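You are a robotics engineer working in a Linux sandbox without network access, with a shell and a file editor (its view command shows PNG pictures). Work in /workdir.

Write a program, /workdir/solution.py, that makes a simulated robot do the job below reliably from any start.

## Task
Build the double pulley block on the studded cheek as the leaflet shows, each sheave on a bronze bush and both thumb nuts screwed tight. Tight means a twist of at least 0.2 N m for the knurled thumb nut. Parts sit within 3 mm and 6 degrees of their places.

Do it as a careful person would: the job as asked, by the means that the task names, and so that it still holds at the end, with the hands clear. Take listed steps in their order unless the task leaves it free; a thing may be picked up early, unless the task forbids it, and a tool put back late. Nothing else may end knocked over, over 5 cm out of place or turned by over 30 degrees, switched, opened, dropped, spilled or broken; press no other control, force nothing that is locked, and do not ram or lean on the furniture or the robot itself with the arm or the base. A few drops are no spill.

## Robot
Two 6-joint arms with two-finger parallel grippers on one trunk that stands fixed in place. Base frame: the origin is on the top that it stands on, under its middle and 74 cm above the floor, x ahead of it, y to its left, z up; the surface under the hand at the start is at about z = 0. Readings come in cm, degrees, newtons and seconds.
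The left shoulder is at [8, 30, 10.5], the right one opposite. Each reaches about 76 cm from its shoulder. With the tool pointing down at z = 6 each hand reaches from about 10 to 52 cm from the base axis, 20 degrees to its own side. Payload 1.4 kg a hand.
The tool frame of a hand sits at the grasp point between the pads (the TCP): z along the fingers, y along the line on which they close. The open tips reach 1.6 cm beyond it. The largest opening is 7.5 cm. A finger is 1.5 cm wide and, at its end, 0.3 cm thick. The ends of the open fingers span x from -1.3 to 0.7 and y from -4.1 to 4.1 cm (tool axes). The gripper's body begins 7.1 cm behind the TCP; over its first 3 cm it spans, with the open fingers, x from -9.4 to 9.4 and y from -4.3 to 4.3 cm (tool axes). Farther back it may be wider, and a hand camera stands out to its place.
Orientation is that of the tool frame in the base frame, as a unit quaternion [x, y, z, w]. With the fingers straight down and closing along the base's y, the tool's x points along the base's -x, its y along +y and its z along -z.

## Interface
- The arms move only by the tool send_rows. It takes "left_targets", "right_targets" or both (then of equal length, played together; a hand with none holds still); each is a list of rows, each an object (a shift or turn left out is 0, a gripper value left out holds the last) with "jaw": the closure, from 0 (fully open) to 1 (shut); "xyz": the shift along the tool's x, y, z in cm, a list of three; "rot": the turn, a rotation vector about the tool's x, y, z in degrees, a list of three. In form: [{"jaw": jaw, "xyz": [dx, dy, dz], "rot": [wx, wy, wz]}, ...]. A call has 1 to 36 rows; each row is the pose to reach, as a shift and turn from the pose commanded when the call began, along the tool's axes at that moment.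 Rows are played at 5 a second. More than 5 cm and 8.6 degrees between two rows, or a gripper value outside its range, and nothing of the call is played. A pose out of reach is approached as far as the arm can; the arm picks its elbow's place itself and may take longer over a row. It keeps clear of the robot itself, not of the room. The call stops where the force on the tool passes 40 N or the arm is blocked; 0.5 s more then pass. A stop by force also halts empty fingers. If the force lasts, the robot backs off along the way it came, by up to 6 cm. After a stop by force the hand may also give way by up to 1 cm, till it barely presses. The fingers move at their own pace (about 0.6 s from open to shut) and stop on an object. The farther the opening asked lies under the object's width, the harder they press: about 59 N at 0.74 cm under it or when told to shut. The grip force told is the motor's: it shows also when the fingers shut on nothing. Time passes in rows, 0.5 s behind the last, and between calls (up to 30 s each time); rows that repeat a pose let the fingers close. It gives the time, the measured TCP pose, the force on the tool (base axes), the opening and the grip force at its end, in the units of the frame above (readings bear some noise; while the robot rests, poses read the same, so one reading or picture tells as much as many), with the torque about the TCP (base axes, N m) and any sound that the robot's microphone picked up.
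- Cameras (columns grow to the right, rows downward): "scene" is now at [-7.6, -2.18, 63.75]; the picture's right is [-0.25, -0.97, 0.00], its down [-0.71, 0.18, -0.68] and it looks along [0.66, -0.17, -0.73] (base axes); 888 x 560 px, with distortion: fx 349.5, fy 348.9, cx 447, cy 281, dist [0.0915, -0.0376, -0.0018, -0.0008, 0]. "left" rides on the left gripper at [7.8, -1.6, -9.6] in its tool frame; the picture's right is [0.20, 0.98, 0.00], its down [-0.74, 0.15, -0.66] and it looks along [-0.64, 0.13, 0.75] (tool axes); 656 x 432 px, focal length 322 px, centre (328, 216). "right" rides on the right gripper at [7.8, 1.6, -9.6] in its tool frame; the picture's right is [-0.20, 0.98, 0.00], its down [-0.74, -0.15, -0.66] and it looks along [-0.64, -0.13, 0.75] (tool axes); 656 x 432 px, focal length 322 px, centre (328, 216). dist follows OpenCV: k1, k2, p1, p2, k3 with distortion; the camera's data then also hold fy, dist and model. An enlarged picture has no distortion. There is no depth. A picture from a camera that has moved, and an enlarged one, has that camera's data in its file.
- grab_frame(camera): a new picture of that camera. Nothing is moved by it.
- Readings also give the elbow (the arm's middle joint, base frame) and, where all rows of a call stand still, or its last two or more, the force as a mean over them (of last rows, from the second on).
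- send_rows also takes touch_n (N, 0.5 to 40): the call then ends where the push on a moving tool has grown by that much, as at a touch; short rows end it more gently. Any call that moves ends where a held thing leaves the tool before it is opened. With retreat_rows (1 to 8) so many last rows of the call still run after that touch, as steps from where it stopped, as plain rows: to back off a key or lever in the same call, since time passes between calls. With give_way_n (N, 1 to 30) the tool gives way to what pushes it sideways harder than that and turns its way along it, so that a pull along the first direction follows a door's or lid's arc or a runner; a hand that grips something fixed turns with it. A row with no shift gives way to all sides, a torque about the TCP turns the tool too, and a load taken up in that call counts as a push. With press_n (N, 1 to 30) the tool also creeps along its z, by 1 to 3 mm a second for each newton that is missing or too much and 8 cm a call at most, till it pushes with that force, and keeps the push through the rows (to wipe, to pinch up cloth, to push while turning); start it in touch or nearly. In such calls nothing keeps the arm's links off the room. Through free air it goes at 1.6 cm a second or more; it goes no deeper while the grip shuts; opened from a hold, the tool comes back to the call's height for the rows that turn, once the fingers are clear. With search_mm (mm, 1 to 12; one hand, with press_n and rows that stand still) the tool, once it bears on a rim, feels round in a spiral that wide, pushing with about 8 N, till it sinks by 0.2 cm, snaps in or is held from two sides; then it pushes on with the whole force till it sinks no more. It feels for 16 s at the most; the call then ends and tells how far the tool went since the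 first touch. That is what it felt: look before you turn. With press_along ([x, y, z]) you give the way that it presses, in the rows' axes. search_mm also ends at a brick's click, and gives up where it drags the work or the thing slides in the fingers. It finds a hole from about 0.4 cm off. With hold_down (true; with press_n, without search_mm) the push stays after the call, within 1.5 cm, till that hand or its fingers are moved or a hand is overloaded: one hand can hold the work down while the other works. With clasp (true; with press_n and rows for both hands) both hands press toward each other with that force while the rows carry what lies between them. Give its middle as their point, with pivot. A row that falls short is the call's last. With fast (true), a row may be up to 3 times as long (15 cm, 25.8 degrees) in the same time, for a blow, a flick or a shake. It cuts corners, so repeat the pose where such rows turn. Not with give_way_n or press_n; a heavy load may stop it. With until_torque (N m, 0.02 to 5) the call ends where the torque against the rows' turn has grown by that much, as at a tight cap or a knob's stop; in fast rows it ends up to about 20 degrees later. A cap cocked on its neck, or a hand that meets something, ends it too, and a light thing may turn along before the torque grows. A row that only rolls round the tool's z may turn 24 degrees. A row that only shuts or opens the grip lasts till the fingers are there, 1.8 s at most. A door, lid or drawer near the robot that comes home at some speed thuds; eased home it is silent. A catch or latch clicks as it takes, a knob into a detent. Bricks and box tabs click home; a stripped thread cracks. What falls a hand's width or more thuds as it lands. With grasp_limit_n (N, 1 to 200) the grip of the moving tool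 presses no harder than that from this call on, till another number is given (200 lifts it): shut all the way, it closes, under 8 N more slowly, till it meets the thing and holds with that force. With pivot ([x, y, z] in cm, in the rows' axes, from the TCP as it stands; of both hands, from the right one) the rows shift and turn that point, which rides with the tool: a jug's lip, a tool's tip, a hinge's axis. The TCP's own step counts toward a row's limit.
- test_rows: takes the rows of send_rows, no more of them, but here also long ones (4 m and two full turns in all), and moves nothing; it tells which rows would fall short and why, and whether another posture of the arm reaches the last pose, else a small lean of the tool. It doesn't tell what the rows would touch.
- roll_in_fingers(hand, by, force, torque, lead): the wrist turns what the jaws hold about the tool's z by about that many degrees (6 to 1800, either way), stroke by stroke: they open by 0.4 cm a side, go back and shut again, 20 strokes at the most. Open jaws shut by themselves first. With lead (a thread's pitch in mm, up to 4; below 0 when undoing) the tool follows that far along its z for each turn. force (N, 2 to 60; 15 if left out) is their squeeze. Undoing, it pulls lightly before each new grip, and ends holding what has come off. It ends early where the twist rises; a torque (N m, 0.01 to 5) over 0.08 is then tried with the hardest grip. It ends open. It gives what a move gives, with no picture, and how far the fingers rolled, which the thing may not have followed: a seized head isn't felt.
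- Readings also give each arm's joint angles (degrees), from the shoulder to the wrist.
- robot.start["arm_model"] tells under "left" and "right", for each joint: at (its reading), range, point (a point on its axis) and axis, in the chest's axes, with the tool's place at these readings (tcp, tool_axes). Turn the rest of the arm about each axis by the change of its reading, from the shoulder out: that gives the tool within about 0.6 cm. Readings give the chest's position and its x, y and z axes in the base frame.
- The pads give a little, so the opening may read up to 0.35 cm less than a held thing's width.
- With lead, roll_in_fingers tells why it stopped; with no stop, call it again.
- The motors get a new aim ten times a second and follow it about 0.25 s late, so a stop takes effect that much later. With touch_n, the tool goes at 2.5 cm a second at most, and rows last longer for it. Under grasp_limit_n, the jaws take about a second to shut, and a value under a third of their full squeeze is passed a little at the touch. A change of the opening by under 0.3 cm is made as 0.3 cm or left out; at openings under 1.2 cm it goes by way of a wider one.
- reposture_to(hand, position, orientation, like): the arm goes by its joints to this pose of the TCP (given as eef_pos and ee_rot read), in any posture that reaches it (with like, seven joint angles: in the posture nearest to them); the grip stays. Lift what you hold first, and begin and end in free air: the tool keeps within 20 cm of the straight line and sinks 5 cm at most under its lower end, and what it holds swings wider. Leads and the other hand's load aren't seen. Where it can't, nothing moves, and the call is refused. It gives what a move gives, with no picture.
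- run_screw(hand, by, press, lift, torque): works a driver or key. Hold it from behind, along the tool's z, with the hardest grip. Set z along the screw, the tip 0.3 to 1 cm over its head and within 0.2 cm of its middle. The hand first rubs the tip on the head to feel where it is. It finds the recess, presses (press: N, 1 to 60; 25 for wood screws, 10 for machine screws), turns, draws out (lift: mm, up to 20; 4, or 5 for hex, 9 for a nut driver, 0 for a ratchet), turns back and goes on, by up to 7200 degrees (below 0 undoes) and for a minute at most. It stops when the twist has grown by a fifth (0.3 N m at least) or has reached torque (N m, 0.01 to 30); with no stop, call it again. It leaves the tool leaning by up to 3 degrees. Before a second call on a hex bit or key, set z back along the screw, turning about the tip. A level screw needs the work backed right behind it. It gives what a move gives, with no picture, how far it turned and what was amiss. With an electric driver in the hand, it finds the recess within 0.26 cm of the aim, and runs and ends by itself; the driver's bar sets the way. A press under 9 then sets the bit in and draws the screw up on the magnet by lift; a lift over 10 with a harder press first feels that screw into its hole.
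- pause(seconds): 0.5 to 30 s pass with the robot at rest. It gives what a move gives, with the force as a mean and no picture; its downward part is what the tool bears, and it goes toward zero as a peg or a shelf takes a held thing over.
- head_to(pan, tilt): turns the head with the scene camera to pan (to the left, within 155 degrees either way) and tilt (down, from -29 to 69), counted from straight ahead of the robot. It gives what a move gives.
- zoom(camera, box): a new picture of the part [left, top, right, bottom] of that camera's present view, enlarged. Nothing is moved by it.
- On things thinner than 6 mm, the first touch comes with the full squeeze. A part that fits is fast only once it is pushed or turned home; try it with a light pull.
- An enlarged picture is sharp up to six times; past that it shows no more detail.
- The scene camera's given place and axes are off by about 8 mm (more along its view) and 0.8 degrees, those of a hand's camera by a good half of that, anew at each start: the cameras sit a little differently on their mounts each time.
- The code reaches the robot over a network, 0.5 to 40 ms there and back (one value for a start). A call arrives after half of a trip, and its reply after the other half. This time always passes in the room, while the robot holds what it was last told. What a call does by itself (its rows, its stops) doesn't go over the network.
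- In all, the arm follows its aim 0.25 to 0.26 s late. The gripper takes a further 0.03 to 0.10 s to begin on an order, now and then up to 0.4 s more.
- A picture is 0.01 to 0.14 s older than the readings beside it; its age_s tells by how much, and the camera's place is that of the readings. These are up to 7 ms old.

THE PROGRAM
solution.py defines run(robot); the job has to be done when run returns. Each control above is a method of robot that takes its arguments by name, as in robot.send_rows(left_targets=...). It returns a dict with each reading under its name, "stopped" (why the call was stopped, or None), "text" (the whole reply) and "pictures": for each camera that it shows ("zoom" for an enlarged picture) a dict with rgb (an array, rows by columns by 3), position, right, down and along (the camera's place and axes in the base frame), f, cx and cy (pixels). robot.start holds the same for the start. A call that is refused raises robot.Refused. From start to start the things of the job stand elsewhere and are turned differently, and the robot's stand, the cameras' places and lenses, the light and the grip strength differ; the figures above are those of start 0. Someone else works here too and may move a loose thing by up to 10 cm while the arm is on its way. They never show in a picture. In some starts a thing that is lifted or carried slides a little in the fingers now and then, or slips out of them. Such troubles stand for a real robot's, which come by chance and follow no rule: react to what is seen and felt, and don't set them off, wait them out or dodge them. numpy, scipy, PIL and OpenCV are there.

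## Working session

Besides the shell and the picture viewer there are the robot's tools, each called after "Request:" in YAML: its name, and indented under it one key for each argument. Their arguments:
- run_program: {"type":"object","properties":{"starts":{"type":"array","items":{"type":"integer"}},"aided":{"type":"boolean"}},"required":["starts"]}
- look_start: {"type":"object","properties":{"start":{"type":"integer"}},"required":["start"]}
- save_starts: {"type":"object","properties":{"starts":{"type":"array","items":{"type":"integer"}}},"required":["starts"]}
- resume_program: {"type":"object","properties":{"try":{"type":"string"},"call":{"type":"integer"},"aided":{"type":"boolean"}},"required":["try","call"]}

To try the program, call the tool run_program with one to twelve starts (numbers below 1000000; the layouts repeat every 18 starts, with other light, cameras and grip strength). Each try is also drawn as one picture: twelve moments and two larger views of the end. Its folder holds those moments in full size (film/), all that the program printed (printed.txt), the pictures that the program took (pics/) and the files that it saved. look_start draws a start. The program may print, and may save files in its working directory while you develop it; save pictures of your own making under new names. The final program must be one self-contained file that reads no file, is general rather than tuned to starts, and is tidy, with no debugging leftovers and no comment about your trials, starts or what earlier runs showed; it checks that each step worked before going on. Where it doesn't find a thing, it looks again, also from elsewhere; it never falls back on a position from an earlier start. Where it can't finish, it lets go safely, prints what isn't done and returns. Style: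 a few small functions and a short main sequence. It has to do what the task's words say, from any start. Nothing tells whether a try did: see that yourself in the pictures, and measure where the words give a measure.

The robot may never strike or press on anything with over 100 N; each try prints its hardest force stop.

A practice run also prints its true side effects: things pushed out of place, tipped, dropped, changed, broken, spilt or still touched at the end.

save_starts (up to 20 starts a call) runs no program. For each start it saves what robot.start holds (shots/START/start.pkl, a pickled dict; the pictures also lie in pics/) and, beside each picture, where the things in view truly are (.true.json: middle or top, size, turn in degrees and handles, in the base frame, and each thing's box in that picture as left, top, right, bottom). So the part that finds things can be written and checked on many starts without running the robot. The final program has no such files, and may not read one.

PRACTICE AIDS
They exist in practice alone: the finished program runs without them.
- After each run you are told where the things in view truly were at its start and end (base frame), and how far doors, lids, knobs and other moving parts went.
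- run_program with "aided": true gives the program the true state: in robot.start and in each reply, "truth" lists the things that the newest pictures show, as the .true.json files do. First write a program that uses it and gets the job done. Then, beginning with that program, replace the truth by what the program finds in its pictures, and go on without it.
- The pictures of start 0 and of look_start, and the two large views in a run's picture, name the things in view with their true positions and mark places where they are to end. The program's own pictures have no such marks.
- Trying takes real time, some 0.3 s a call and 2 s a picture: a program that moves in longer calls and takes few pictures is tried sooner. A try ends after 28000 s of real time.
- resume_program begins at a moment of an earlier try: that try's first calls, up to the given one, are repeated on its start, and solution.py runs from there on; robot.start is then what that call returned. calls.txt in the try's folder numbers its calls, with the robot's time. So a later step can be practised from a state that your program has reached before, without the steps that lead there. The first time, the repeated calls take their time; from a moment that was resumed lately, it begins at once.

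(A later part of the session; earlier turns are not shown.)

```bash
cd /workdir && cat dev/src/50_plan.py
```

```text
# ---------------------------------------------------------------- planning

PARKED = {side: np.array([swing, -30.0, 122.0, -15.0, 0.0, 0.0]) for side, swing in (("left", 60), ("right", -60))}
FOOT = [Round([(5.5, 0), (5.5, 14)]), Box([-4, -10.4, 0], [4, 10.4, 5.7])]
PAD, TIPS = np.array([-0.1, 0.0, 1.05]), [[-0.6, 0, 1.6], [0.6, 0, 1.6]]
DOWN, CAMERA_SLANT = turn("y", 180), 25
NUT_OPENING, FORK_OPENING, NUT_SEAT, PITCH, TWIST = 4.2, 2.9, 6.25, 0.125, 0.35


@functools.lru_cache(maxsize=None)
def hand_balls(side, opening):
    """Balls (x, y, z, radius) that cover the hand and a margin round it, in the tool frame."""
    balls = []
    for z in (1.6, 1.2, 0.7, 0.1, -0.6, -1.4, -2.2, -3.1, -4.0, -4.8, -5.6):
        back, thick = (np.interp(z, Finger.HEIGHTS, sizes) for sizes in (Finger.BACKS, Finger.THICKS))
        for x, y in itertools.product(np.linspace(back, Finger.FRONT, int(3 + 0.5 * (1.6 - z))), (0, thick)):
            balls += [(x, sign * (opening / 2 + y), z, 0.08 + 0.06 * (1.6 - z)) for sign in (-1, 1)]
    balls += [(x, y, -7.6, 1.8) for x in np.linspace(-9, -0.5, 5) for y in np.linspace(-3.3, 3.3, 4)]
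    balls += [(-4.4, 0, z, 3.6) for z in (-11, -14, -17)]
    balls += list(np.linspace((0, 0, -12.5, 1.2), (7.8, 1.6 if side == "right" else -1.6, -9.6, 1.7), 5))
    return np.array(balls)


def load_balls(kind, held):
    """Balls that cover a held part and a margin round it, in the tool frame."""
    points = np.vstack([apply(held @ solid.pose, line[::3]) for solid in SHAPES[kind] for line in solid.lines([99, 0, 0])])
    return np.c_[points, np.full(len(points), 0.5)]


def body(arm, joints, balls):
    """The balls of hand and forearm in the base frame."""
    _, elbow, forearm, tool = arm.links(joints)
    line = np.vstack([np.linspace(elbow[:3, 3], forearm[:3, 3], 5), apply(forearm, [[0, 0, -WRIST], [4, 0, -WRIST]])])
    return np.vstack([np.c_[apply(tool, balls[:, :3]), balls[:, 3]], np.c_[line, np.full(len(line), 4.6)]])


def nearness(gaps):
    """A cost that grows as a gap closes, and is endless where it has."""
    return np.where(gaps > 0, np.maximum(1.5 - gaps, 0) ** 2, np.inf)


def crowding(bodies, solids):
    """For each body the cost of its nearness to the bench and to the solids."""
    bodies = np.asarray(bodies)
    cost = np.where((bodies[..., 2] > bodies[..., 3]).all(1), 0.0, np.inf)
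    for solid in solids:
        points, reach = apply(inv(solid.pose), bodies[..., :3]), bodies[..., 3:] + 1.5
        near = ((points > solid.low - reach) & (points < solid.high + reach)).all(-1)
        gaps = np.full(near.shape, 1.5)
        gaps[near] = solid.gap(points[near]) - bodies[near, 3]
        cost += nearness(gaps.min(1))
    return cost


def limbs(arm, joints, radius, count=2):
    """The first so many of upper arm, forearm and hand as a chain of balls."""
    ends = [link[:3, 3] for link in arm.links(joints)]
    line = np.vstack([np.linspace(a, b, 8) for a, b in zip(ends, ends[1:count + 1])])
    return Balls(np.c_[line, np.full(len(line), radius)])


@functools.lru_cache(maxsize=None)
def parked_arm(side):
    """The other arm as it is parked."""
    other = Arm("left" if side == "right" else "right")
    return moved(FOOT, shift(*other.base[:2])) + [limbs(other, PARKED[other.side], 7.0, count=3)]


def hindrance(arm, postures, balls, solids):
    """For each posture the cost of coming near the solids, the arm itself or the other arm's parking place."""
    bodies = np.array([body(arm, posture, balls) for posture in postures])
    hands = np.array([apply(inv(arm.links(posture)[0]), points[:len(balls), :3]) for posture, points in zip(postures, bodies)])
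    from_upper_arm = (norm(np.minimum(hands, [np.inf, np.inf, 0]), axis=2) - balls[:, 3]).min(1)
    stretch = 0.005 * np.maximum(40 - np.asarray(postures)[:, 2], 0) ** 2
    robot = moved(FOOT, shift(*arm.base[:2])) + parked_arm(arm.side)
    return crowding(bodies, solids + robot) + nearness(from_upper_arm - 5.2) + stretch


def rate(arm, options, balls, solids):
    """The cost of each option, a list of tool poses that the arm has to take."""
    joints, (low, high) = np.array([[arm.joints_for(pose) for pose in poses] for poses in options]), arm.stops(0.5)
    slacks = np.minimum(joints - low, high - joints).min((1, 2))
    costs = np.where(slacks > 0, 0.03 * np.maximum(10 - slacks, 0) ** 2 + 0.002 * abs(joints[:, 0, 5]), np.inf)
    usable = np.isfinite(costs)
    for postures in np.swapaxes(joints[usable], 0, 1) if usable.any() else ():
        costs[usable] += hindrance(arm, postures, balls, solids)
    return costs


def grasp_for(thing, yaw, lean):
    """A tool pose in the thing's frame that puts the pads on its middle, as far as what it lies on allows."""
    middle = thing.pose @ shift(z=4.8 if thing.kind == "cheek" else height_of(thing.kind) / 2)
    grasp = middle @ turn("z", yaw) @ turn("y", -lean) @ DOWN @ shift(*-PAD) @ shift(z=-0.2 * thing.toppled)
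    floor = thing.level if thing.level < 1.2 else 0
    return inv(thing.pose) @ shift(z=max(floor + 0.2 - apply(grasp, TIPS)[:, 2].min(), 0)) @ grasp


def hover_for(thing, grasp):
    """The grasp drawn back along the fingers until they are above all low things."""
    rise = max(thing.pose[2, 3] + height_of(thing.kind), 2.6) + 1.5 - apply(grasp, [0, 0, 1.6])[2]
    return grasp @ shift(z=-rise / max(-grasp[2, 2], 0.5))


def approach_opening(kind):
    return min(gripped_width(kind) + 1.3, 7.1)


def pick_options(arms, thing, solids):
    """The ways to pick the thing up as (cost, arm, grasp in the thing's frame), the best first.

    A leaning washer is best seen aslant on the way down, which shows its tilt.
    """
    yaws = (0, 180) if thing.kind in PLATES[1:] else range(0, 360, 10)
    leans = {lean: 0.1 * abs(lean) for lean in (0, 6, 12, 18, 24, 30, 35, 40, 44, 47, -10, -20, -30, -40)}
    if thing.toppled and thing.kind == "washer":
        leans = {lean: 0.1 * abs(abs(lean + CAMERA_SLANT) - 55) for lean in range(-75, 71, 5)}
    elif thing.toppled:
        leans = {lean: 0.3 * abs(lean) for lean in range(-150, 151, 5)}
    ways = [(grasp_for(thing, yaw, lean), cost) for yaw in yaws for lean, cost in leans.items()]
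    ways = [(local, cost) for local, cost in ways if abs((thing.pose @ local)[2, 1]) < 0.25 < -(thing.pose @ local)[2, 2]]
    paths = [[pose, shift(z=1) @ pose, hover_for(thing, pose)] for pose in (thing.pose @ local for local, _ in ways)]
    options = []
    for arm in arms:
        costs = rate(arm, paths, hand_balls(arm.side, approach_opening(thing.kind)), solids)
        costs += 0.03 * norm(thing.middle - arm.base)
        options += [(cost + extra, arm, local) for cost, (local, extra) in zip(costs, ways) if cost < np.inf]
    return sorted(options, key=FIRST)


def resting_height(held):
    """How far above its seat a held part is let go, so that the fingertips stay clear."""
    return max(0.25 - apply(inv(held), TIPS)[:, 2].min(), 0.1)


def viewing_pose(side, kind, over):
    """The tool pose from which the camera sees the block past the held part."""
    return shift(z=0.4) @ over @ shift(y=(4 if side == "left" else -4) if kind in PLATES else 0)


def seat_option(arm, kind, held, seat, solids):
    """The best turn of the seat about its axis for putting the held part on it, or None."""
    yaws = (0, 180) if kind in PLATES else range(0, 360, 10)
    paths, viewing = [], []
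    for yaw in yaws:
        low = seat @ turn("z", yaw) @ inv(held)
        over = shift(z=(2.0 if kind == "cheek" else STUD_TOP + 0.5) - seat[2, 3]) @ low
        paths.append([shift(z=resting_height(held)) @ low, over])
        viewing.append(arm.joints_for(shift(z=0.3) @ viewing_pose(arm.side, kind, over)))
    balls = hand_balls(arm.side, round(gripped_width(kind) + 0.8, 1))
    costs = rate(arm, paths, balls, solids) + hindrance(arm, viewing, np.vstack([balls, load_balls(kind, held)]), solids)
    if kind == "hook plate":
        hooks = [np.c_[apply(seat @ turn("z", yaw), circle(2.3, 0) + [10.8, 0, 0]), np.full(52, 0.7)] for yaw in yaws]
        costs += crowding(hooks, solids)
    return yaws[costs.argmin()] if costs.min() < np.inf else None


def detours(arm, start, goal):
    """Pairs of postures to pass between two others, with a cost: low and short ones first, then any."""
    def via(joints, height, drawn_in):
        pose = arm.tool_pose(joints)
        outward = pose[:2, 3] - arm.base[:2]
        return arm.joints_for(shift(*(-outward * drawn_in / norm(outward)), max(height - pose[2, 3], 0)) @ pose)

    top, random = max(arm.tool_pose(start)[2, 3], arm.tool_pose(goal)[2, 3]), np.random.default_rng()
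    for rise, first, last in itertools.product((0, 3, 7, 12), (0, 8), (0, 8)):
        yield 0.1 * rise + 0.05 * (first + last), via(start, top + rise, first), via(goal, top + rise, last)
    for _ in range(200):
        yield 3, *(via(end, top + random.uniform(0, 12), random.uniform(-4, 10)) + random.normal(0, [10, 0, 0, 6, 0, 25])
                   for end in (start, goal))


def route(arm, start, goal, balls, solids):
    """Tool poses a row apart along a free way between two postures."""
    best, least = (np.inf, None), hindrance(arm, [goal], balls, solids)[0]
    for extra, *vias in detours(arm, start, goal) if least < np.inf else ():
        if best[0] < least + extra + 0.5:
            break
        corners, postures = [start, *np.clip(vias, *arm.stops(3)), goal], [start]
        for a, b in zip(corners, corners[1:]):
            length = norm(arm.tool_pose(a)[:3, 3] - arm.tool_pose(b)[:3, 3])
            spin = abs(b - a)[[0, 4, 5]].sum() + abs((b - a)[1:4].sum())
            postures += list(np.linspace(a, b, int(max(length / 2.5, spin / 7, abs(b - a)[:3].max() / 4)) + 2)[1:])
        on_the_way = [posture for posture in postures[1:-1] if abs(posture - start).max() > 3] + [goal]
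        best = min(best, (hindrance(arm, on_the_way, balls, solids).max() + extra, postures), key=FIRST)
    if best[0] == np.inf:
        raise Trouble("there is no free way for the arm")
    return [arm.tool_pose(posture) for posture in best[1][1:]]


def work_spot(block, solids):
    """The pose for the cheek where both arms reach it and there is room round it; its own if that will do."""
    spots = [block.pose] + [shift(x, y) @ turn("z", yaw) for x in np.arange(16, 33, 1.5)
                            for y in np.arange(-12, 13, 1.5) for yaw in range(0, 180, 15)]
    rim = np.array([[x, y, 0.9] for x, y in ((-5, 0), (-2.5, 1), (0, 1.3), (2.5, 1), (5, 0), (2.5, -1), (0, -1.3), (-2.5, -1))])
    points = np.array([apply(spot, rim) for spot in spots])
    studs = points[:, [0, 4]]
    reach = np.max([norm(studs[..., :2] - base[:2], axis=2).max(1) for base in BASES.values()], axis=0)
    costs = 0.3 * np.maximum(reach - 39, 0) ** 2 + 0.3 * np.maximum(18 - norm(studs, axis=2).min(1), 0) ** 2
    for solid in solids:
        wanted = 14 if solid.high[2] > 8 else 6
        costs += np.maximum(wanted - solid.gap(apply(inv(solid.pose), points)).min(1), 0) ** 2
    costs += [spot[0, 0] ** 2 for spot in spots]
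    costs[0] -= 2
    return spots[costs.argmin()]


def free_spot(arm, kind, held, solids):
    """A pose for a held part on a free piece of the bench, as upright as the fingers allow."""
    rim = np.vstack([load_balls(kind, held)[:, :3], TIPS])
    tools = [shift(*arm.base[:2]) @ turn("z", swing) @ shift(out) @ turn("z", roll) @ turn("y", -lean) @ DOWN
             for swing in range(-60, 61, 8) for out in range(24, 45, 5) for roll in (-90, 0, 90) for lean in range(-45, 51, 5)]
    tools = [shift(z=-apply(tool, rim)[:, 2].min()) @ tool for tool in tools]
    costs = rate(arm, [[shift(z=0.6) @ tool] for tool in tools], hand_balls(arm.side, approach_opening(kind)), solids)
    costs += [(0.1 if kind == "washer" else 0.4) * tilt_of(tool @ held) + 0.03 * abs(tool[1, 3]) for tool in tools]
    for solid in solids:
        room = solid.gap(apply(inv(solid.pose), [(tool @ held)[:3, 3] for tool in tools])) - SHAPES[kind][0].radius
        costs += 0.5 * np.maximum(7 - room, 0) ** 2
    return tools[costs.argmin()] @ held


def nut_grip(arm, nut, roll):
    """The upright tool pose that grips a nut on its stud, with the wrist rolled that far."""
    return shift(*nut[:2, 3], nut[2, 3] + 1.9) @ turn("z", arm.swing_to(nut[:2, 3]) + roll) @ DOWN


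def screwing_plan(arms, nut, other, solids):
    """The arm that turns the nut and the rolls of its stroke; the other arm and its pose astride the other nut."""
    away = np.degrees(np.arctan2(*(other - nut)[1::-1, 3]))
    forks = [shift(*other[:3, 3]) @ turn("z", away + yaw) @ shift(-1.2, 0, 0.25 + 0.58 * np.sin(np.radians(lean)))
             @ turn("y", lean) @ turn("z", roll) @ DOWN @ shift(z=-1.6)
             for yaw in range(-45, 46, 15) for lean in range(25, 76, 5) for roll in (0, 180)]
    rolls, plans = np.arange(100, -101, -10), []
    for arm, helper in itertools.permutations(arms):
        grips, balls = [nut_grip(arm, nut, roll) for roll in rolls], hand_balls(arm.side, NUT_OPENING)
        usable = rate(arm, [[shift(z=0.6) @ grip] for grip in grips], balls, solids) < np.inf
        worker = [Balls(np.vstack([body(arm, arm.joints_for(shift(z=z) @ grip), balls) for z in (0, 3)])) for grip in grips]
        costs = rate(helper, [[fork, shift(z=3) @ fork] for fork in forks], hand_balls(helper.side, NUT_OPENING), solids)
        for cost, fork in zip(costs, forks):
            if cost < np.inf:
                held = body(helper, helper.joints_for(fork), hand_balls(helper.side, FORK_OPENING))
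                free = usable & [(solid.gap(held[:, :3]) - held[:, 3]).min() > 0.8 for solid in worker]
                stroke = max((rolls[free & (np.cumsum(~free) == run)] for run in range(len(rolls))), key=len)
                if len(stroke) > 4:
                    askew = abs(fork[:2, 1] @ turn("z", away)[:2, 0])
                    plans.append((cost + 60 / len(stroke) + 2 * askew**2 + 2 * fork[2, 2], arm, stroke, helper, fork))
    if not plans:
        raise Trouble("there is no room to turn the nut")
    return min(plans, key=FIRST)[1:]
```

```bash
cd /workdir && cat dev/src/60_survey.py
```

```text
# ---------------------------------------------------------------- the bench

class Bench:
    """The robot's hands and what is known of the things before it."""

    def __init__(self, robot):
        self.robot, self.things = robot, [Thing("pole", np.eye(4))]
        self.hands = {side: Hand(robot, side) for side in BASES}
        self.scene_error, self.sighted, self.refuted, self.pending, self.setbacks = np.eye(4), set(), [], None, 0

    def all(self, *kinds):
        return [thing for thing in self.things if thing.kind in kinds]

    @property
    def block(self):
        return self.all("cheek")[0]

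    @property
    def holder(self):
        return next((hand for hand in self.hands.values() if hand.load), None)

    def other(self, hand):
        return next(other for other in self.hands.values() if other is not hand)

    def solids(self, *but):
        return [solid for thing in self.things if thing not in but for solid in thing.solids]

    def doubt(self, thing):
        """Has the thing looked for anew, rather elsewhere."""
        thing.lost = True
        self.refuted.append(copy.copy(thing))

    def doubts(self, kind, pose):
        return sum(old.kind == kind and apart(old.pose, pose) < 2.5 and abs(tilt_of(old.pose) - tilt_of(pose)) < 20
                   for old in self.refuted)

    def correct(self, seen, drift):
        """Shifts all that only the scene camera has seen toward the drift of one thing, unless that was moved."""
        step = shift(*0.6 * drift * (norm(drift) < 2.5))
        self.scene_error = step @ self.scene_error
        for thing in self.things:
            if thing is not seen and thing.kind not in ("pole", "cheek"):
                thing.pose = step @ thing.pose


def drive(bench, hand, goal, opening=None):
    """Takes the hand to the goal by a free way."""
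    other, opening = bench.other(hand), None if hand.load else opening
    solids = bench.solids(hand.load) + [Balls(body(other, other.joints, other.balls()))]
    for _ in range(2):
        way = route(hand, hand.joints, hand.joints_for(goal), hand.balls(opening), solids)
        hand.move(*way, opening=opening)
        if norm(difference(hand.pose, goal) * [1, 1, 1, 0.1, 0.1, 0.1]) < 3:
            return hand.settle(goal, 0.4)
    raise Trouble(f"the {hand.side} arm did not get there")


def park(bench, hand):
    parked = hand.tool_pose(PARKED[hand.side] + [0, 0, 0, 0, 0, 90 if hand.load else 0])
    if norm(difference(hand.pose, parked)[:3]) > 3:
        drive(bench, hand, parked)


def travel(bench, hand, goal, opening=None):
    """Takes the hand to the goal, with the other arm out of the way."""
    park(bench, bench.other(hand))
    drive(bench, hand, goal, opening)


# ---------------------------------------------------------------- measuring with the hand cameras

VIEWPOINTS = [(0, 0, 1, -5), (0, 0, 1, 5), (60, 0, 2, 0), (0, 20, 3, 0), (-60, 0, 2, 0)]  # roll, lean, ahead, aside


def spread_for(thing, shifted, tilted):
    return [shifted] * 3 + [tilted, tilted, tilted if thing.kind in OBLONG or thing.toppled else 0]


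def in_the_way(bench, thing):
    """The solids that may hide the thing."""
    hands = bench.hands.values()
    return [solid for hand in hands for solid in hand.solids] + bench.solids(thing, *(hand.load for hand in hands))


def locate(view, thing, reach, blockers):
    """The thing's pose in the view, within reach of where it was, and the quality of that fit."""
    start = upright(thing.pose, thing.pose[2, 3]) if thing.parts else thing.pose
    swivel = (12 if reach <= 2 else 80) if thing.kind in OBLONG or thing.toppled and thing.kind != "washer" else 0
    turns = [nudged(start, [0, 0, 0, 0, 0, yaw]) for yaw in range(-swivel, swivel + 1, 4)]
    guesses = [start] + [pose for _, pose in (search(view, thing.shape, turns, reach, 3, blockers) if reach else [])]
    spread = [0.2, 0.2, 0.2, 0.15, 0.15, 2] if thing.parts else spread_for(thing, 0.2, 2)
    return max((fit(view, thing.shape, guess, spread, blockers) for guess in guesses), key=LAST)


def leaning_fits(view, stand, blockers=()):
    """Fits of a washer that leans on either post of a stand in that pose; the post tells its place even edge-on."""
    shape, blockers = SHAPES["washer"], list(blockers) + moved(SHAPES["stand"], stand)
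    rings = [[stand @ shift(x) @ turn("z", yaw) @ LEANING for yaw in range(0, 360, 6)] for x in POSTS]
    return [fit(view, shape, guess, [0.1, 0.1, 0.1, 2, 2, 2], blockers)
            for ring in rings for _, guess in search(view, shape, ring, 0.25, 1, blockers)]


def sight(bench, hand, thing, reach=0.0):
    """Measures the thing's pose with the hand's camera, and gives its drift."""
    view = hand.look(thing.middle, 2.4 * thing.shape[0].high[0] + 2 * reach + 2)
    fits = [locate(view, thing, reach, in_the_way(bench, thing))]
    for stand in bench.all("stand") if thing.kind == "washer" and thing.toppled and reach else ():
        place, _ = locate(view, stand, 3.5, hand.solids)
        fits += [(pose, quality + 0.05) for pose, quality in leaning_fits(view, place, hand.solids)]
    pose, quality = max(fits, key=LAST)
    if quality < (0.41 if thing.parts else 0.5):
        bench.doubt(thing)
        raise Trouble(f"the {thing.kind} is not where it was")
    bench.sighted.add(thing.kind)
    if not thing.toppled and not thing.parts:
        pose = hand.learn(id(thing), pose, thing.level)
    drift, thing.pose = pose[:2, 3] - thing.pose[:2, 3], pose
    return drift


def wrong_way_up(hand, nut):
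    """Whether the nut's faces are the other way round than in its pose: only its underside is countersunk."""
    view = hand.look(nut.middle, 4)
    pose, _ = fit(view, nut.shape, nut.pose, [0.05, 0.05, 0.1, 0.5, 0.5, 0.5], hand.solids)
    underside = apply(inv(pose), view.eye)[2] < 0
    angles, radii = np.linspace(0, 2 * np.pi, 48, endpoint=False), np.arange(0.67, 0.35, -0.01)
    points = [[[radius * np.cos(angle), radius * np.sin(angle), 0 if underside else height_of("nut")] for radius in radii]
              for angle in angles]
    colours = view.sample(view.pixels(apply(pose, points)))
    edges = radii[(norm(colours - np.median(colours[:, :8], axis=1, keepdims=True), axis=2) > 3).argmax(1)]
    return shows_face(pose, view.eye) and (np.median(edges[:24] + edges[24:]) > 0.99) != underside


def glance(bench, hand):
    """Corrects the block's place by what the camera sees of it past the load."""
    block = bench.block
    view = hand.look(block.middle, 17)
    pose, quality = fit(view, block.shape, block.pose, [0.15, 0.15, 0, 0, 0, 0], in_the_way(bench, block))
    if quality > 0.41:
        block.pose = pose


def check_hold(hand):
    """Measures how the load sits in the fingers."""
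    load = Thing(hand.load.kind, hand.held)
    view = hand.look(apply(hand.pose, load.middle), 2.4 * load.shape[0].high[0] + 3)
    view.pose, centred = hand.mount, shift(y=-load.middle[1]) @ hand.held
    fits = [fit(view, load.shape, centred, [0.2 * wide, 0.1, 0.2 * wide, 3, 3 * wide, 3], fingers(gripped_width(load.kind)), rounds)
            for wide, rounds in ((1, 2), (3, 4))]
    pose, quality = fits[fits[1][1] > fits[0][1] + 0.05]
    if quality < 0.45:
        raise Trouble(f"the {load.kind} has shifted in the fingers")
    hand.held = pose


def check_seat(bench, hand, part):
    """Measures the block and how high the part lies on it, which has to be about as high as its seat."""
    block, play = bench.block, 0.3 if part.kind == "nut" else 0.15
    sight(bench, hand, block, 1.5)
    seated = Thing(part.kind, block.pose @ part.pose)
    view = hand.look(seated.middle, 2.4 * seated.shape[0].high[0] + 3)
    others = moved(SHAPES["cheek"] + [solid for other in block.parts if other is not part for solid in other.solids], block.pose)
    pose, quality = fit(view, seated.shape, seated.pose, [0.08, 0.08, play, 1, 1, 0], in_the_way(bench, block) + others)
    height = (inv(block.pose) @ pose)[2, 3]
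    if quality < (0.48 if part.kind == "nut" else 0.56) or abs(height - part.pose[2, 3]) > 2.3 * play:
        raise Trouble(f"the {part.kind} is not on its seat")
    return height


def visit(bench, hand, thing, number):
    """Takes the hand to one of the postures from which it sees the thing; it leans out if the thing is far."""
    roll, lean, ahead, aside = VIEWPOINTS[number % len(VIEWPOINTS)]
    above = shift(*thing.middle[:2], 5) @ turn("z", hand.swing_to(thing.middle))
    poses = [above @ turn("y", -lean - more) @ turn("z", roll) @ DOWN @ shift(ahead, aside, -6.5) for more in range(0, 41, 8)]
    costs = rate(hand, [[pose] for pose in poses], hand.balls(FULL_OPENING), bench.solids(hand.load)) + range(len(poses))
    if costs.min() == np.inf:
        raise Trouble(f"the {hand.side} hand cannot get a view of the {thing.kind}")
    travel(bench, hand, poses[costs.argmin()], FULL_OPENING)


def calibrate(bench):
    """Looks at the cheek from several postures, which shows the errors of each arm's readings and of its place."""
    places = []
    for hand in bench.hands.values():
        hand.visit, misses = hand.visit + 1, 0
        for number in range(len(VIEWPOINTS)):
            try:
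                visit(bench, hand, bench.block, number)
                sight(bench, hand, bench.block, 2.0)
            except Trouble:
                misses += 1
                if misses > 2:
                    raise
        places.append(bench.block.pose[:2, 3].copy())
    bench.block.pose[:2, 3] = np.mean(places, axis=0)
    for hand, place in zip(bench.hands.values(), places):
        hand.base[:2] += np.clip(bench.block.pose[:2, 3] - place, -1.5, 1.5)


# ---------------------------------------------------------------- finding the things

COUNTS = {"cheek": 1, "hook plate": 1, "top cheek": 1, "stand": 1, "sheave": 2, "nut": 2, "washer": 2, "bush": 2, "spacer": 4}
LOOKOUTS = [([55, 25, 68, -15, 0, 0], 7.5), ([-15, -5, 98, -8, 0, -100], 7.5), ([-105, -5, 98, -8, 0, 100], 0.5),
            ([20, -5, 98, -8, 0, 0], 7.5), ([-70, -5, 98, -8, 0, 0], 7.5), ([-25, -5, 98, -8, 0, 0], 7.5)]  # joints, opening


def slid(pose, eye, height):
    """The pose slid along the line of sight to that height."""
    ray = pose[:3, 3] - eye
    return shift(*ray * (height - pose[2, 3]) / ray[2]) @ pose


def find_leaflet(view):
    """The leaflet stands where a pale face of its size, turned to the robot, stands out most."""
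    pale = cv2.morphologyEx(view.lab[..., 0] - norm(view.lab[..., 1:], axis=2), cv2.MORPH_CLOSE, np.ones((15, 15)))
    pale, guesses = cv2.GaussianBlur(pale, (0, 0), 2), []
    border = np.array([(a, 0, b) for end in (-1, 1) for step in np.linspace(-1, 1, 9) for a, b in ((end, step), (step, end))])
    rings = [apply(LEAFLET_FACE.pose, border * [21 + by, 0, 14.85 + by] + [0, 0, 14.85]) for by in (-1.5, 1.5)]
    places = np.array(list(itertools.product(np.arange(20, 90, 1.2), np.arange(-60, 60, 1.2), [0])))
    for yaw in range(-180, 1, 3):
        inside, outside = (view.sample(view.pixels(places[:, None] + apply(turn("z", yaw), ring)), pale) for ring in rings)
        scores = np.tanh((inside - outside) / 25).mean(1)
        guesses.append((scores.max(), shift(*places[scores.argmax()]) @ turn("z", yaw)))
    score, guess = max(guesses, key=FIRST)
    if score < 0.35:
        raise Trouble("the leaflet is not in view")
    pose, _ = fit(view, [LEAFLET_FACE], guess, [0.8, 0.8, 0.8, 0.5, 0.5, 2], rounds=3)
    return Thing("leaflet", upright(slid(pose, view.eye, 0.9), 0))


def scene_look(bench, box):
    picture = bench.robot.zoom(camera="scene", box=box)["pictures"]["zoom"]
    return View(picture, bench.scene_error @ camera_pose(picture))


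def bench_views(bench, hand=None):
    """Enlarged pictures (middle, half width, view) of the squares of the bench that a camera shows."""
    lens = hand.lens if hand else bench.robot.grab_frame(camera="scene")["pictures"]["scene"]
    whole = View(lens, hand.pose @ hand.mount if hand else camera_pose(lens))
    if not bench.all("leaflet"):
        bench.things.append(find_leaflet(scene_look(bench, [0, 0, *whole.size.tolist()])))
    squares = [np.array([x, y, 0.0]) for x in range(-10, 71, 20) for y in range(-60, 61, 20)]
    squares = [middle for middle in squares if whole.shows(middle) and norm(middle[:2] - whole.eye[:2]) < 1.6 * whole.eye[2]
               and min(norm(middle - base) for base in BASES.values()) < 72
               and apply(inv(bench.all("leaflet")[0].pose), middle)[1] < 24]
    return [(middle, 10, hand.look(middle, 30) if hand else scene_look(bench, whole.box_round(middle, 30))) for middle in squares]


def stand_view(bench, number):
    """A close look at the washers' stand, with the camera's pose taken from the stand."""
    stand = bench.all("stand")[0]
    hand = min(bench.hands.values(), key=lambda hand: norm(stand.middle - hand.base))
    visit(bench, hand, stand, number)
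    view = hand.look(stand.middle, 18)
    view.pose = stand.pose @ inv(locate(view, stand, 3.5, hand.solids)[0]) @ view.pose
    return stand.pose[:3, 3], 5, view


def outlooks(bench, missing):
    """Sets of pictures of the bench, each from elsewhere or with an arm elsewhere, for as long as things are missing."""
    yield bench_views(bench)
    for number in (2, 4, 3):
        with contextlib.suppress(Trouble):
            if "washer" in missing() and bench.all("stand"):
                yield [stand_view(bench, number)]
    for (joints, opening), (side, sign) in itertools.product(LOOKOUTS, (("right", 1), ("left", -1))):
        with contextlib.suppress(Trouble):
            hand = bench.hands[side]
            if missing():
                varied = np.add(joints, [6 * bench.setbacks * (-1) ** bench.setbacks, 0, 0, 0, 0, 0])
                travel(bench, hand, hand.tool_pose(varied * [sign, 1, 1, 1, 1, sign]), opening)
                yield bench_views(bench)
            if missing():
                yield bench_views(bench, hand)


def shows_face(pose, eye):
    return abs(pose[:3, 2] @ (pose[:3, 3] - eye)) > 0.3 * norm(pose[:3, 3] - eye)


def candidates(views, shape, turns, blockers):
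    """The best (merit, pose, view) for the shape, which lies in one of the given turns."""
    guesses, height = [], shape[0].high[2] if tilt_of(turns[0]) < 8 else 1.8
    for middle, half, view in views:
        count = int(half * height / (0.15 * view.eye[2])) + 1
        for x, y in itertools.product((np.arange(count) * 2 + 1 - count) * half / count, repeat=2):
            poses = [pose for pose in shift(*middle + [x, y, 0]) @ turns if shows_face(pose, view.eye)]
            guesses += [(score, pose, view) for score, pose in (search(view, shape, poses, half / count + 0.2, 3) if poses else [])]
    guesses = ((score, pose, view) for score, pose, view in sorted(guesses, key=FIRST, reverse=True)
               if not hidden(pose[None, :3, 3] + [0, 0, 1], view.eye, blockers))
    for score, guess, view in itertools.islice(guesses, 20 if shape[0].high[0] < 2 else 8):
        pose, quality = fit(view, shape, guess, [0.2, 0.2, 0.3, 1, 1, 3 if len(turns) > 1 else 0], rounds=1)
        yield score + quality, pose, view


def hook_mismatch(view, pose):
    """How far the colour where the hook would be differs from that of the plate."""
    body = view.sample(view.pixels(apply(pose, circle(1.5, 0.8) + [2.3, 0, 0]))[None])[0]
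    hook = view.sample(view.pixels(apply(pose, HOOK_LINE))[None])[0]
    return np.percentile(norm((hook - np.median(body, axis=0)) * [0.5, 1, 1], axis=1), 70)


def colour_mismatch(view, kind, pose):
    """From 0 to 1, how far a thing is from its colour: yellow metal, grey steel, the blue cheek or the dark stand."""
    _, half_width, height = SHAPES[kind][0].high
    light, _, yellow = np.median(view.sample(view.pixels(apply(pose, circle(0.8 * half_width, height / 2)))[None])[0], axis=0)
    excess = {"bush": 22 - yellow, "nut": 22 - yellow, "spacer": yellow - 12, "washer": yellow - 12,
              "top cheek": yellow + 12, "hook plate": -10 - yellow, "stand": light - 0.75 * np.median(view.lab[::8, ::8, 0])}
    return np.clip(excess.get(kind, 0) / 15, 0, 1)


def finds_of(bench, views, kind, toppled):
    """Likely (merit, kind, pose, eye) for things of the kind, upright or toppled. A top cheek may be the hook plate."""
    known = bench.block if kind == "cheek" and bench.all(kind) else Thing(kind, np.eye(4))
    height = {"top cheek": 1.8, "washer": 1.5}.get(kind, 0)
    turns = [shift(z=height) @ turn("z", yaw_of(known.pose) + yaw) for yaw in (range(-90, 90, 9) if kind in OBLONG else [0])]
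    if toppled:
        turns = [on_its_side(kind, yaw) for yaw in range(0, 180, 15)]
    shape = known.shape[:1] if kind == "stand" else known.shape
    for merit, pose, view in candidates(views, shape, turns, bench.all("leaflet")[0].solids):
        ends = (pose, pose @ turn("z", 180)) if kind == "top cheek" else ()
        for name, place, flaw in [(kind, pose, 0)] + [("hook plate", end, hook_mismatch(view, end) / 10) for end in ends]:
            score = merit - 0.1 * toppled - 0.4 * colour_mismatch(view, name, place)
            if score > (0.68 if known.parts else 0.95) and flaw < 1.2:
                yield score - flaw, name, place, view.eye


def leaning_washers(bench, views):
    """Likely (merit, kind, pose, eye) for washers that lean on the stand's posts."""
    for stand, (middle, half, view) in itertools.product(bench.all("stand"), views):
        for pose, quality in leaning_fits(view, stand.pose) if abs(stand.middle - middle)[:2].max() < half + 1 else ():
            if quality > 0.65 and shows_face(pose, view.eye):
                yield 1.5 * quality, "washer", pose, view.eye


def laid_down(kind, pose, eye, things):
    """The thing, slid along the line of sight until it rests on what is beneath it."""
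    dip = Thing(kind, pose).resting_on(0).pose[2, 3]
    racks = [thing.solids[0] for thing in things if thing.kind == "rack"]
    props = [(2.2, post) for thing in things if thing.kind == "stand" and not dip for post in thing.solids[1:]]
    props += [(0.8, thing.solids[0]) for thing in things if thing.kind in ("stand", "rack")]
    if kind in PLATES[1:]:
        props = [(1.8, rack) for rack in racks or [Box([-200, -200, 0], [200, 200, 1])]]
    for level, prop in props:
        resting = slid(pose, eye, level + dip)
        if (abs(apply(inv(prop.pose), resting[:3, 3]) - (prop.high + prop.low) / 2) < (prop.high - prop.low) / 2)[:2].all():
            return Thing(kind, resting).resting_on(level)
    return Thing(kind, slid(pose, eye, dip)).resting_on(0)


def sort_out(bench, finds, things, wanted):
    """Adds to the things the best finds that neither overlap nor hide each other, as many of each kind as wanted."""
    def rank(find):
        merit, kind, pose, _ = find
        return (OBLONG + (kind,)).index(kind), 0.15 * bench.doubts(kind, pose) - merit

    def distinct(thing, other):
        one_view = thing.kind == "washer" or norm(eyes[thing] - eyes.get(other, 0)) < 1
        return norm(other.middle - thing.middle) > (1.3 if other.kind != thing.kind else 3 if one_view else 5.5)

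    eyes = {}
    for _, kind, pose, eye in sorted(finds, key=rank):
        thing = laid_down(kind, pose, eye, things)
        eyes[thing] = eye
        rim = apply(thing.pose, circle(0.8 * SHAPES[kind][0].high[1], SHAPES[kind][0].high[2]))
        screens = [solid for other in things for solid in other.solids if solid.high[2] < 50]
        if (sum(other.kind == kind for other in things) < wanted[kind] and hidden(rim, eye, screens).mean() < 0.6
                and all(distinct(thing, other) for other in things if other.kind not in ("rack", "stand"))):
            things = things + [thing]
            if kind == "cheek" and bench.all(kind):
                thing.parts = bench.block.parts
            if kind == "hook plate" and all(other.kind != "rack" for other in things):
                things.append(Thing("rack", shift(z=-1.8) @ thing.pose))
    return things


def survey(bench, needed=tuple(COUNTS)):
    """Finds the block and the loose parts, and looks again from elsewhere for any needed ones that are missing."""
    loads = [hand.load for hand in bench.hands.values() if hand.load]
    taken = loads + [part for block in bench.all("cheek") for part in block.parts]
    wanted = {kind: count - sum(thing.kind == kind for thing in taken) for kind, count in COUNTS.items()}
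    earlier = [(0, thing.kind, thing.pose, thing.middle + [0, 0, 40]) for thing in bench.things
               if thing.kind in wanted and thing not in loads and (thing.kind == "cheek" or not thing.lost)]
    fixed = ("stand", "cheek", "rack") if "hook plate" in bench.sighted else ("stand", "cheek")
    finds, fixtures = [], [thing for thing in bench.all(*fixed) if not thing.lost and thing not in loads]
    found = fixtures

    def missing():
        trusted = [thing.kind for thing in found if thing in fixtures or bench.doubts(thing.kind, thing.pose) < 2]
        return {kind for kind, count in wanted.items() if trusted.count(kind) < count}

    def searches(views):
        """Upright things first, then leaning washers, and after a setback toppled parts."""
        yield [find for kind in sorted({kind.replace("hook plate", "top cheek") for kind in missing()})
               for find in finds_of(bench, views, kind, toppled=False)]
        if "washer" in missing():
            yield leaning_washers(bench, views)
        for kind in sorted(missing() - set(OBLONG)) if bench.setbacks else ():
            yield finds_of(bench, views, kind, toppled=True)

    for views in outlooks(bench, lambda: missing() & set(needed)):
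        arms = [solid for hand in bench.hands.values() for solid in hand.solids[2:] + [limbs(hand, hand.joints, 3.5)]]
        for more in searches(views):
            finds += [find for find in more if not hidden(apply(find[2], circle(0.6, height_of(find[1]))), find[3], arms).any()]
            found = sort_out(bench, finds + earlier, bench.all("pole", "leaflet") + fixtures, wanted)
            bench.things = found + loads
    if not bench.all("cheek"):
        raise Trouble("the cheek is nowhere to be seen")
```

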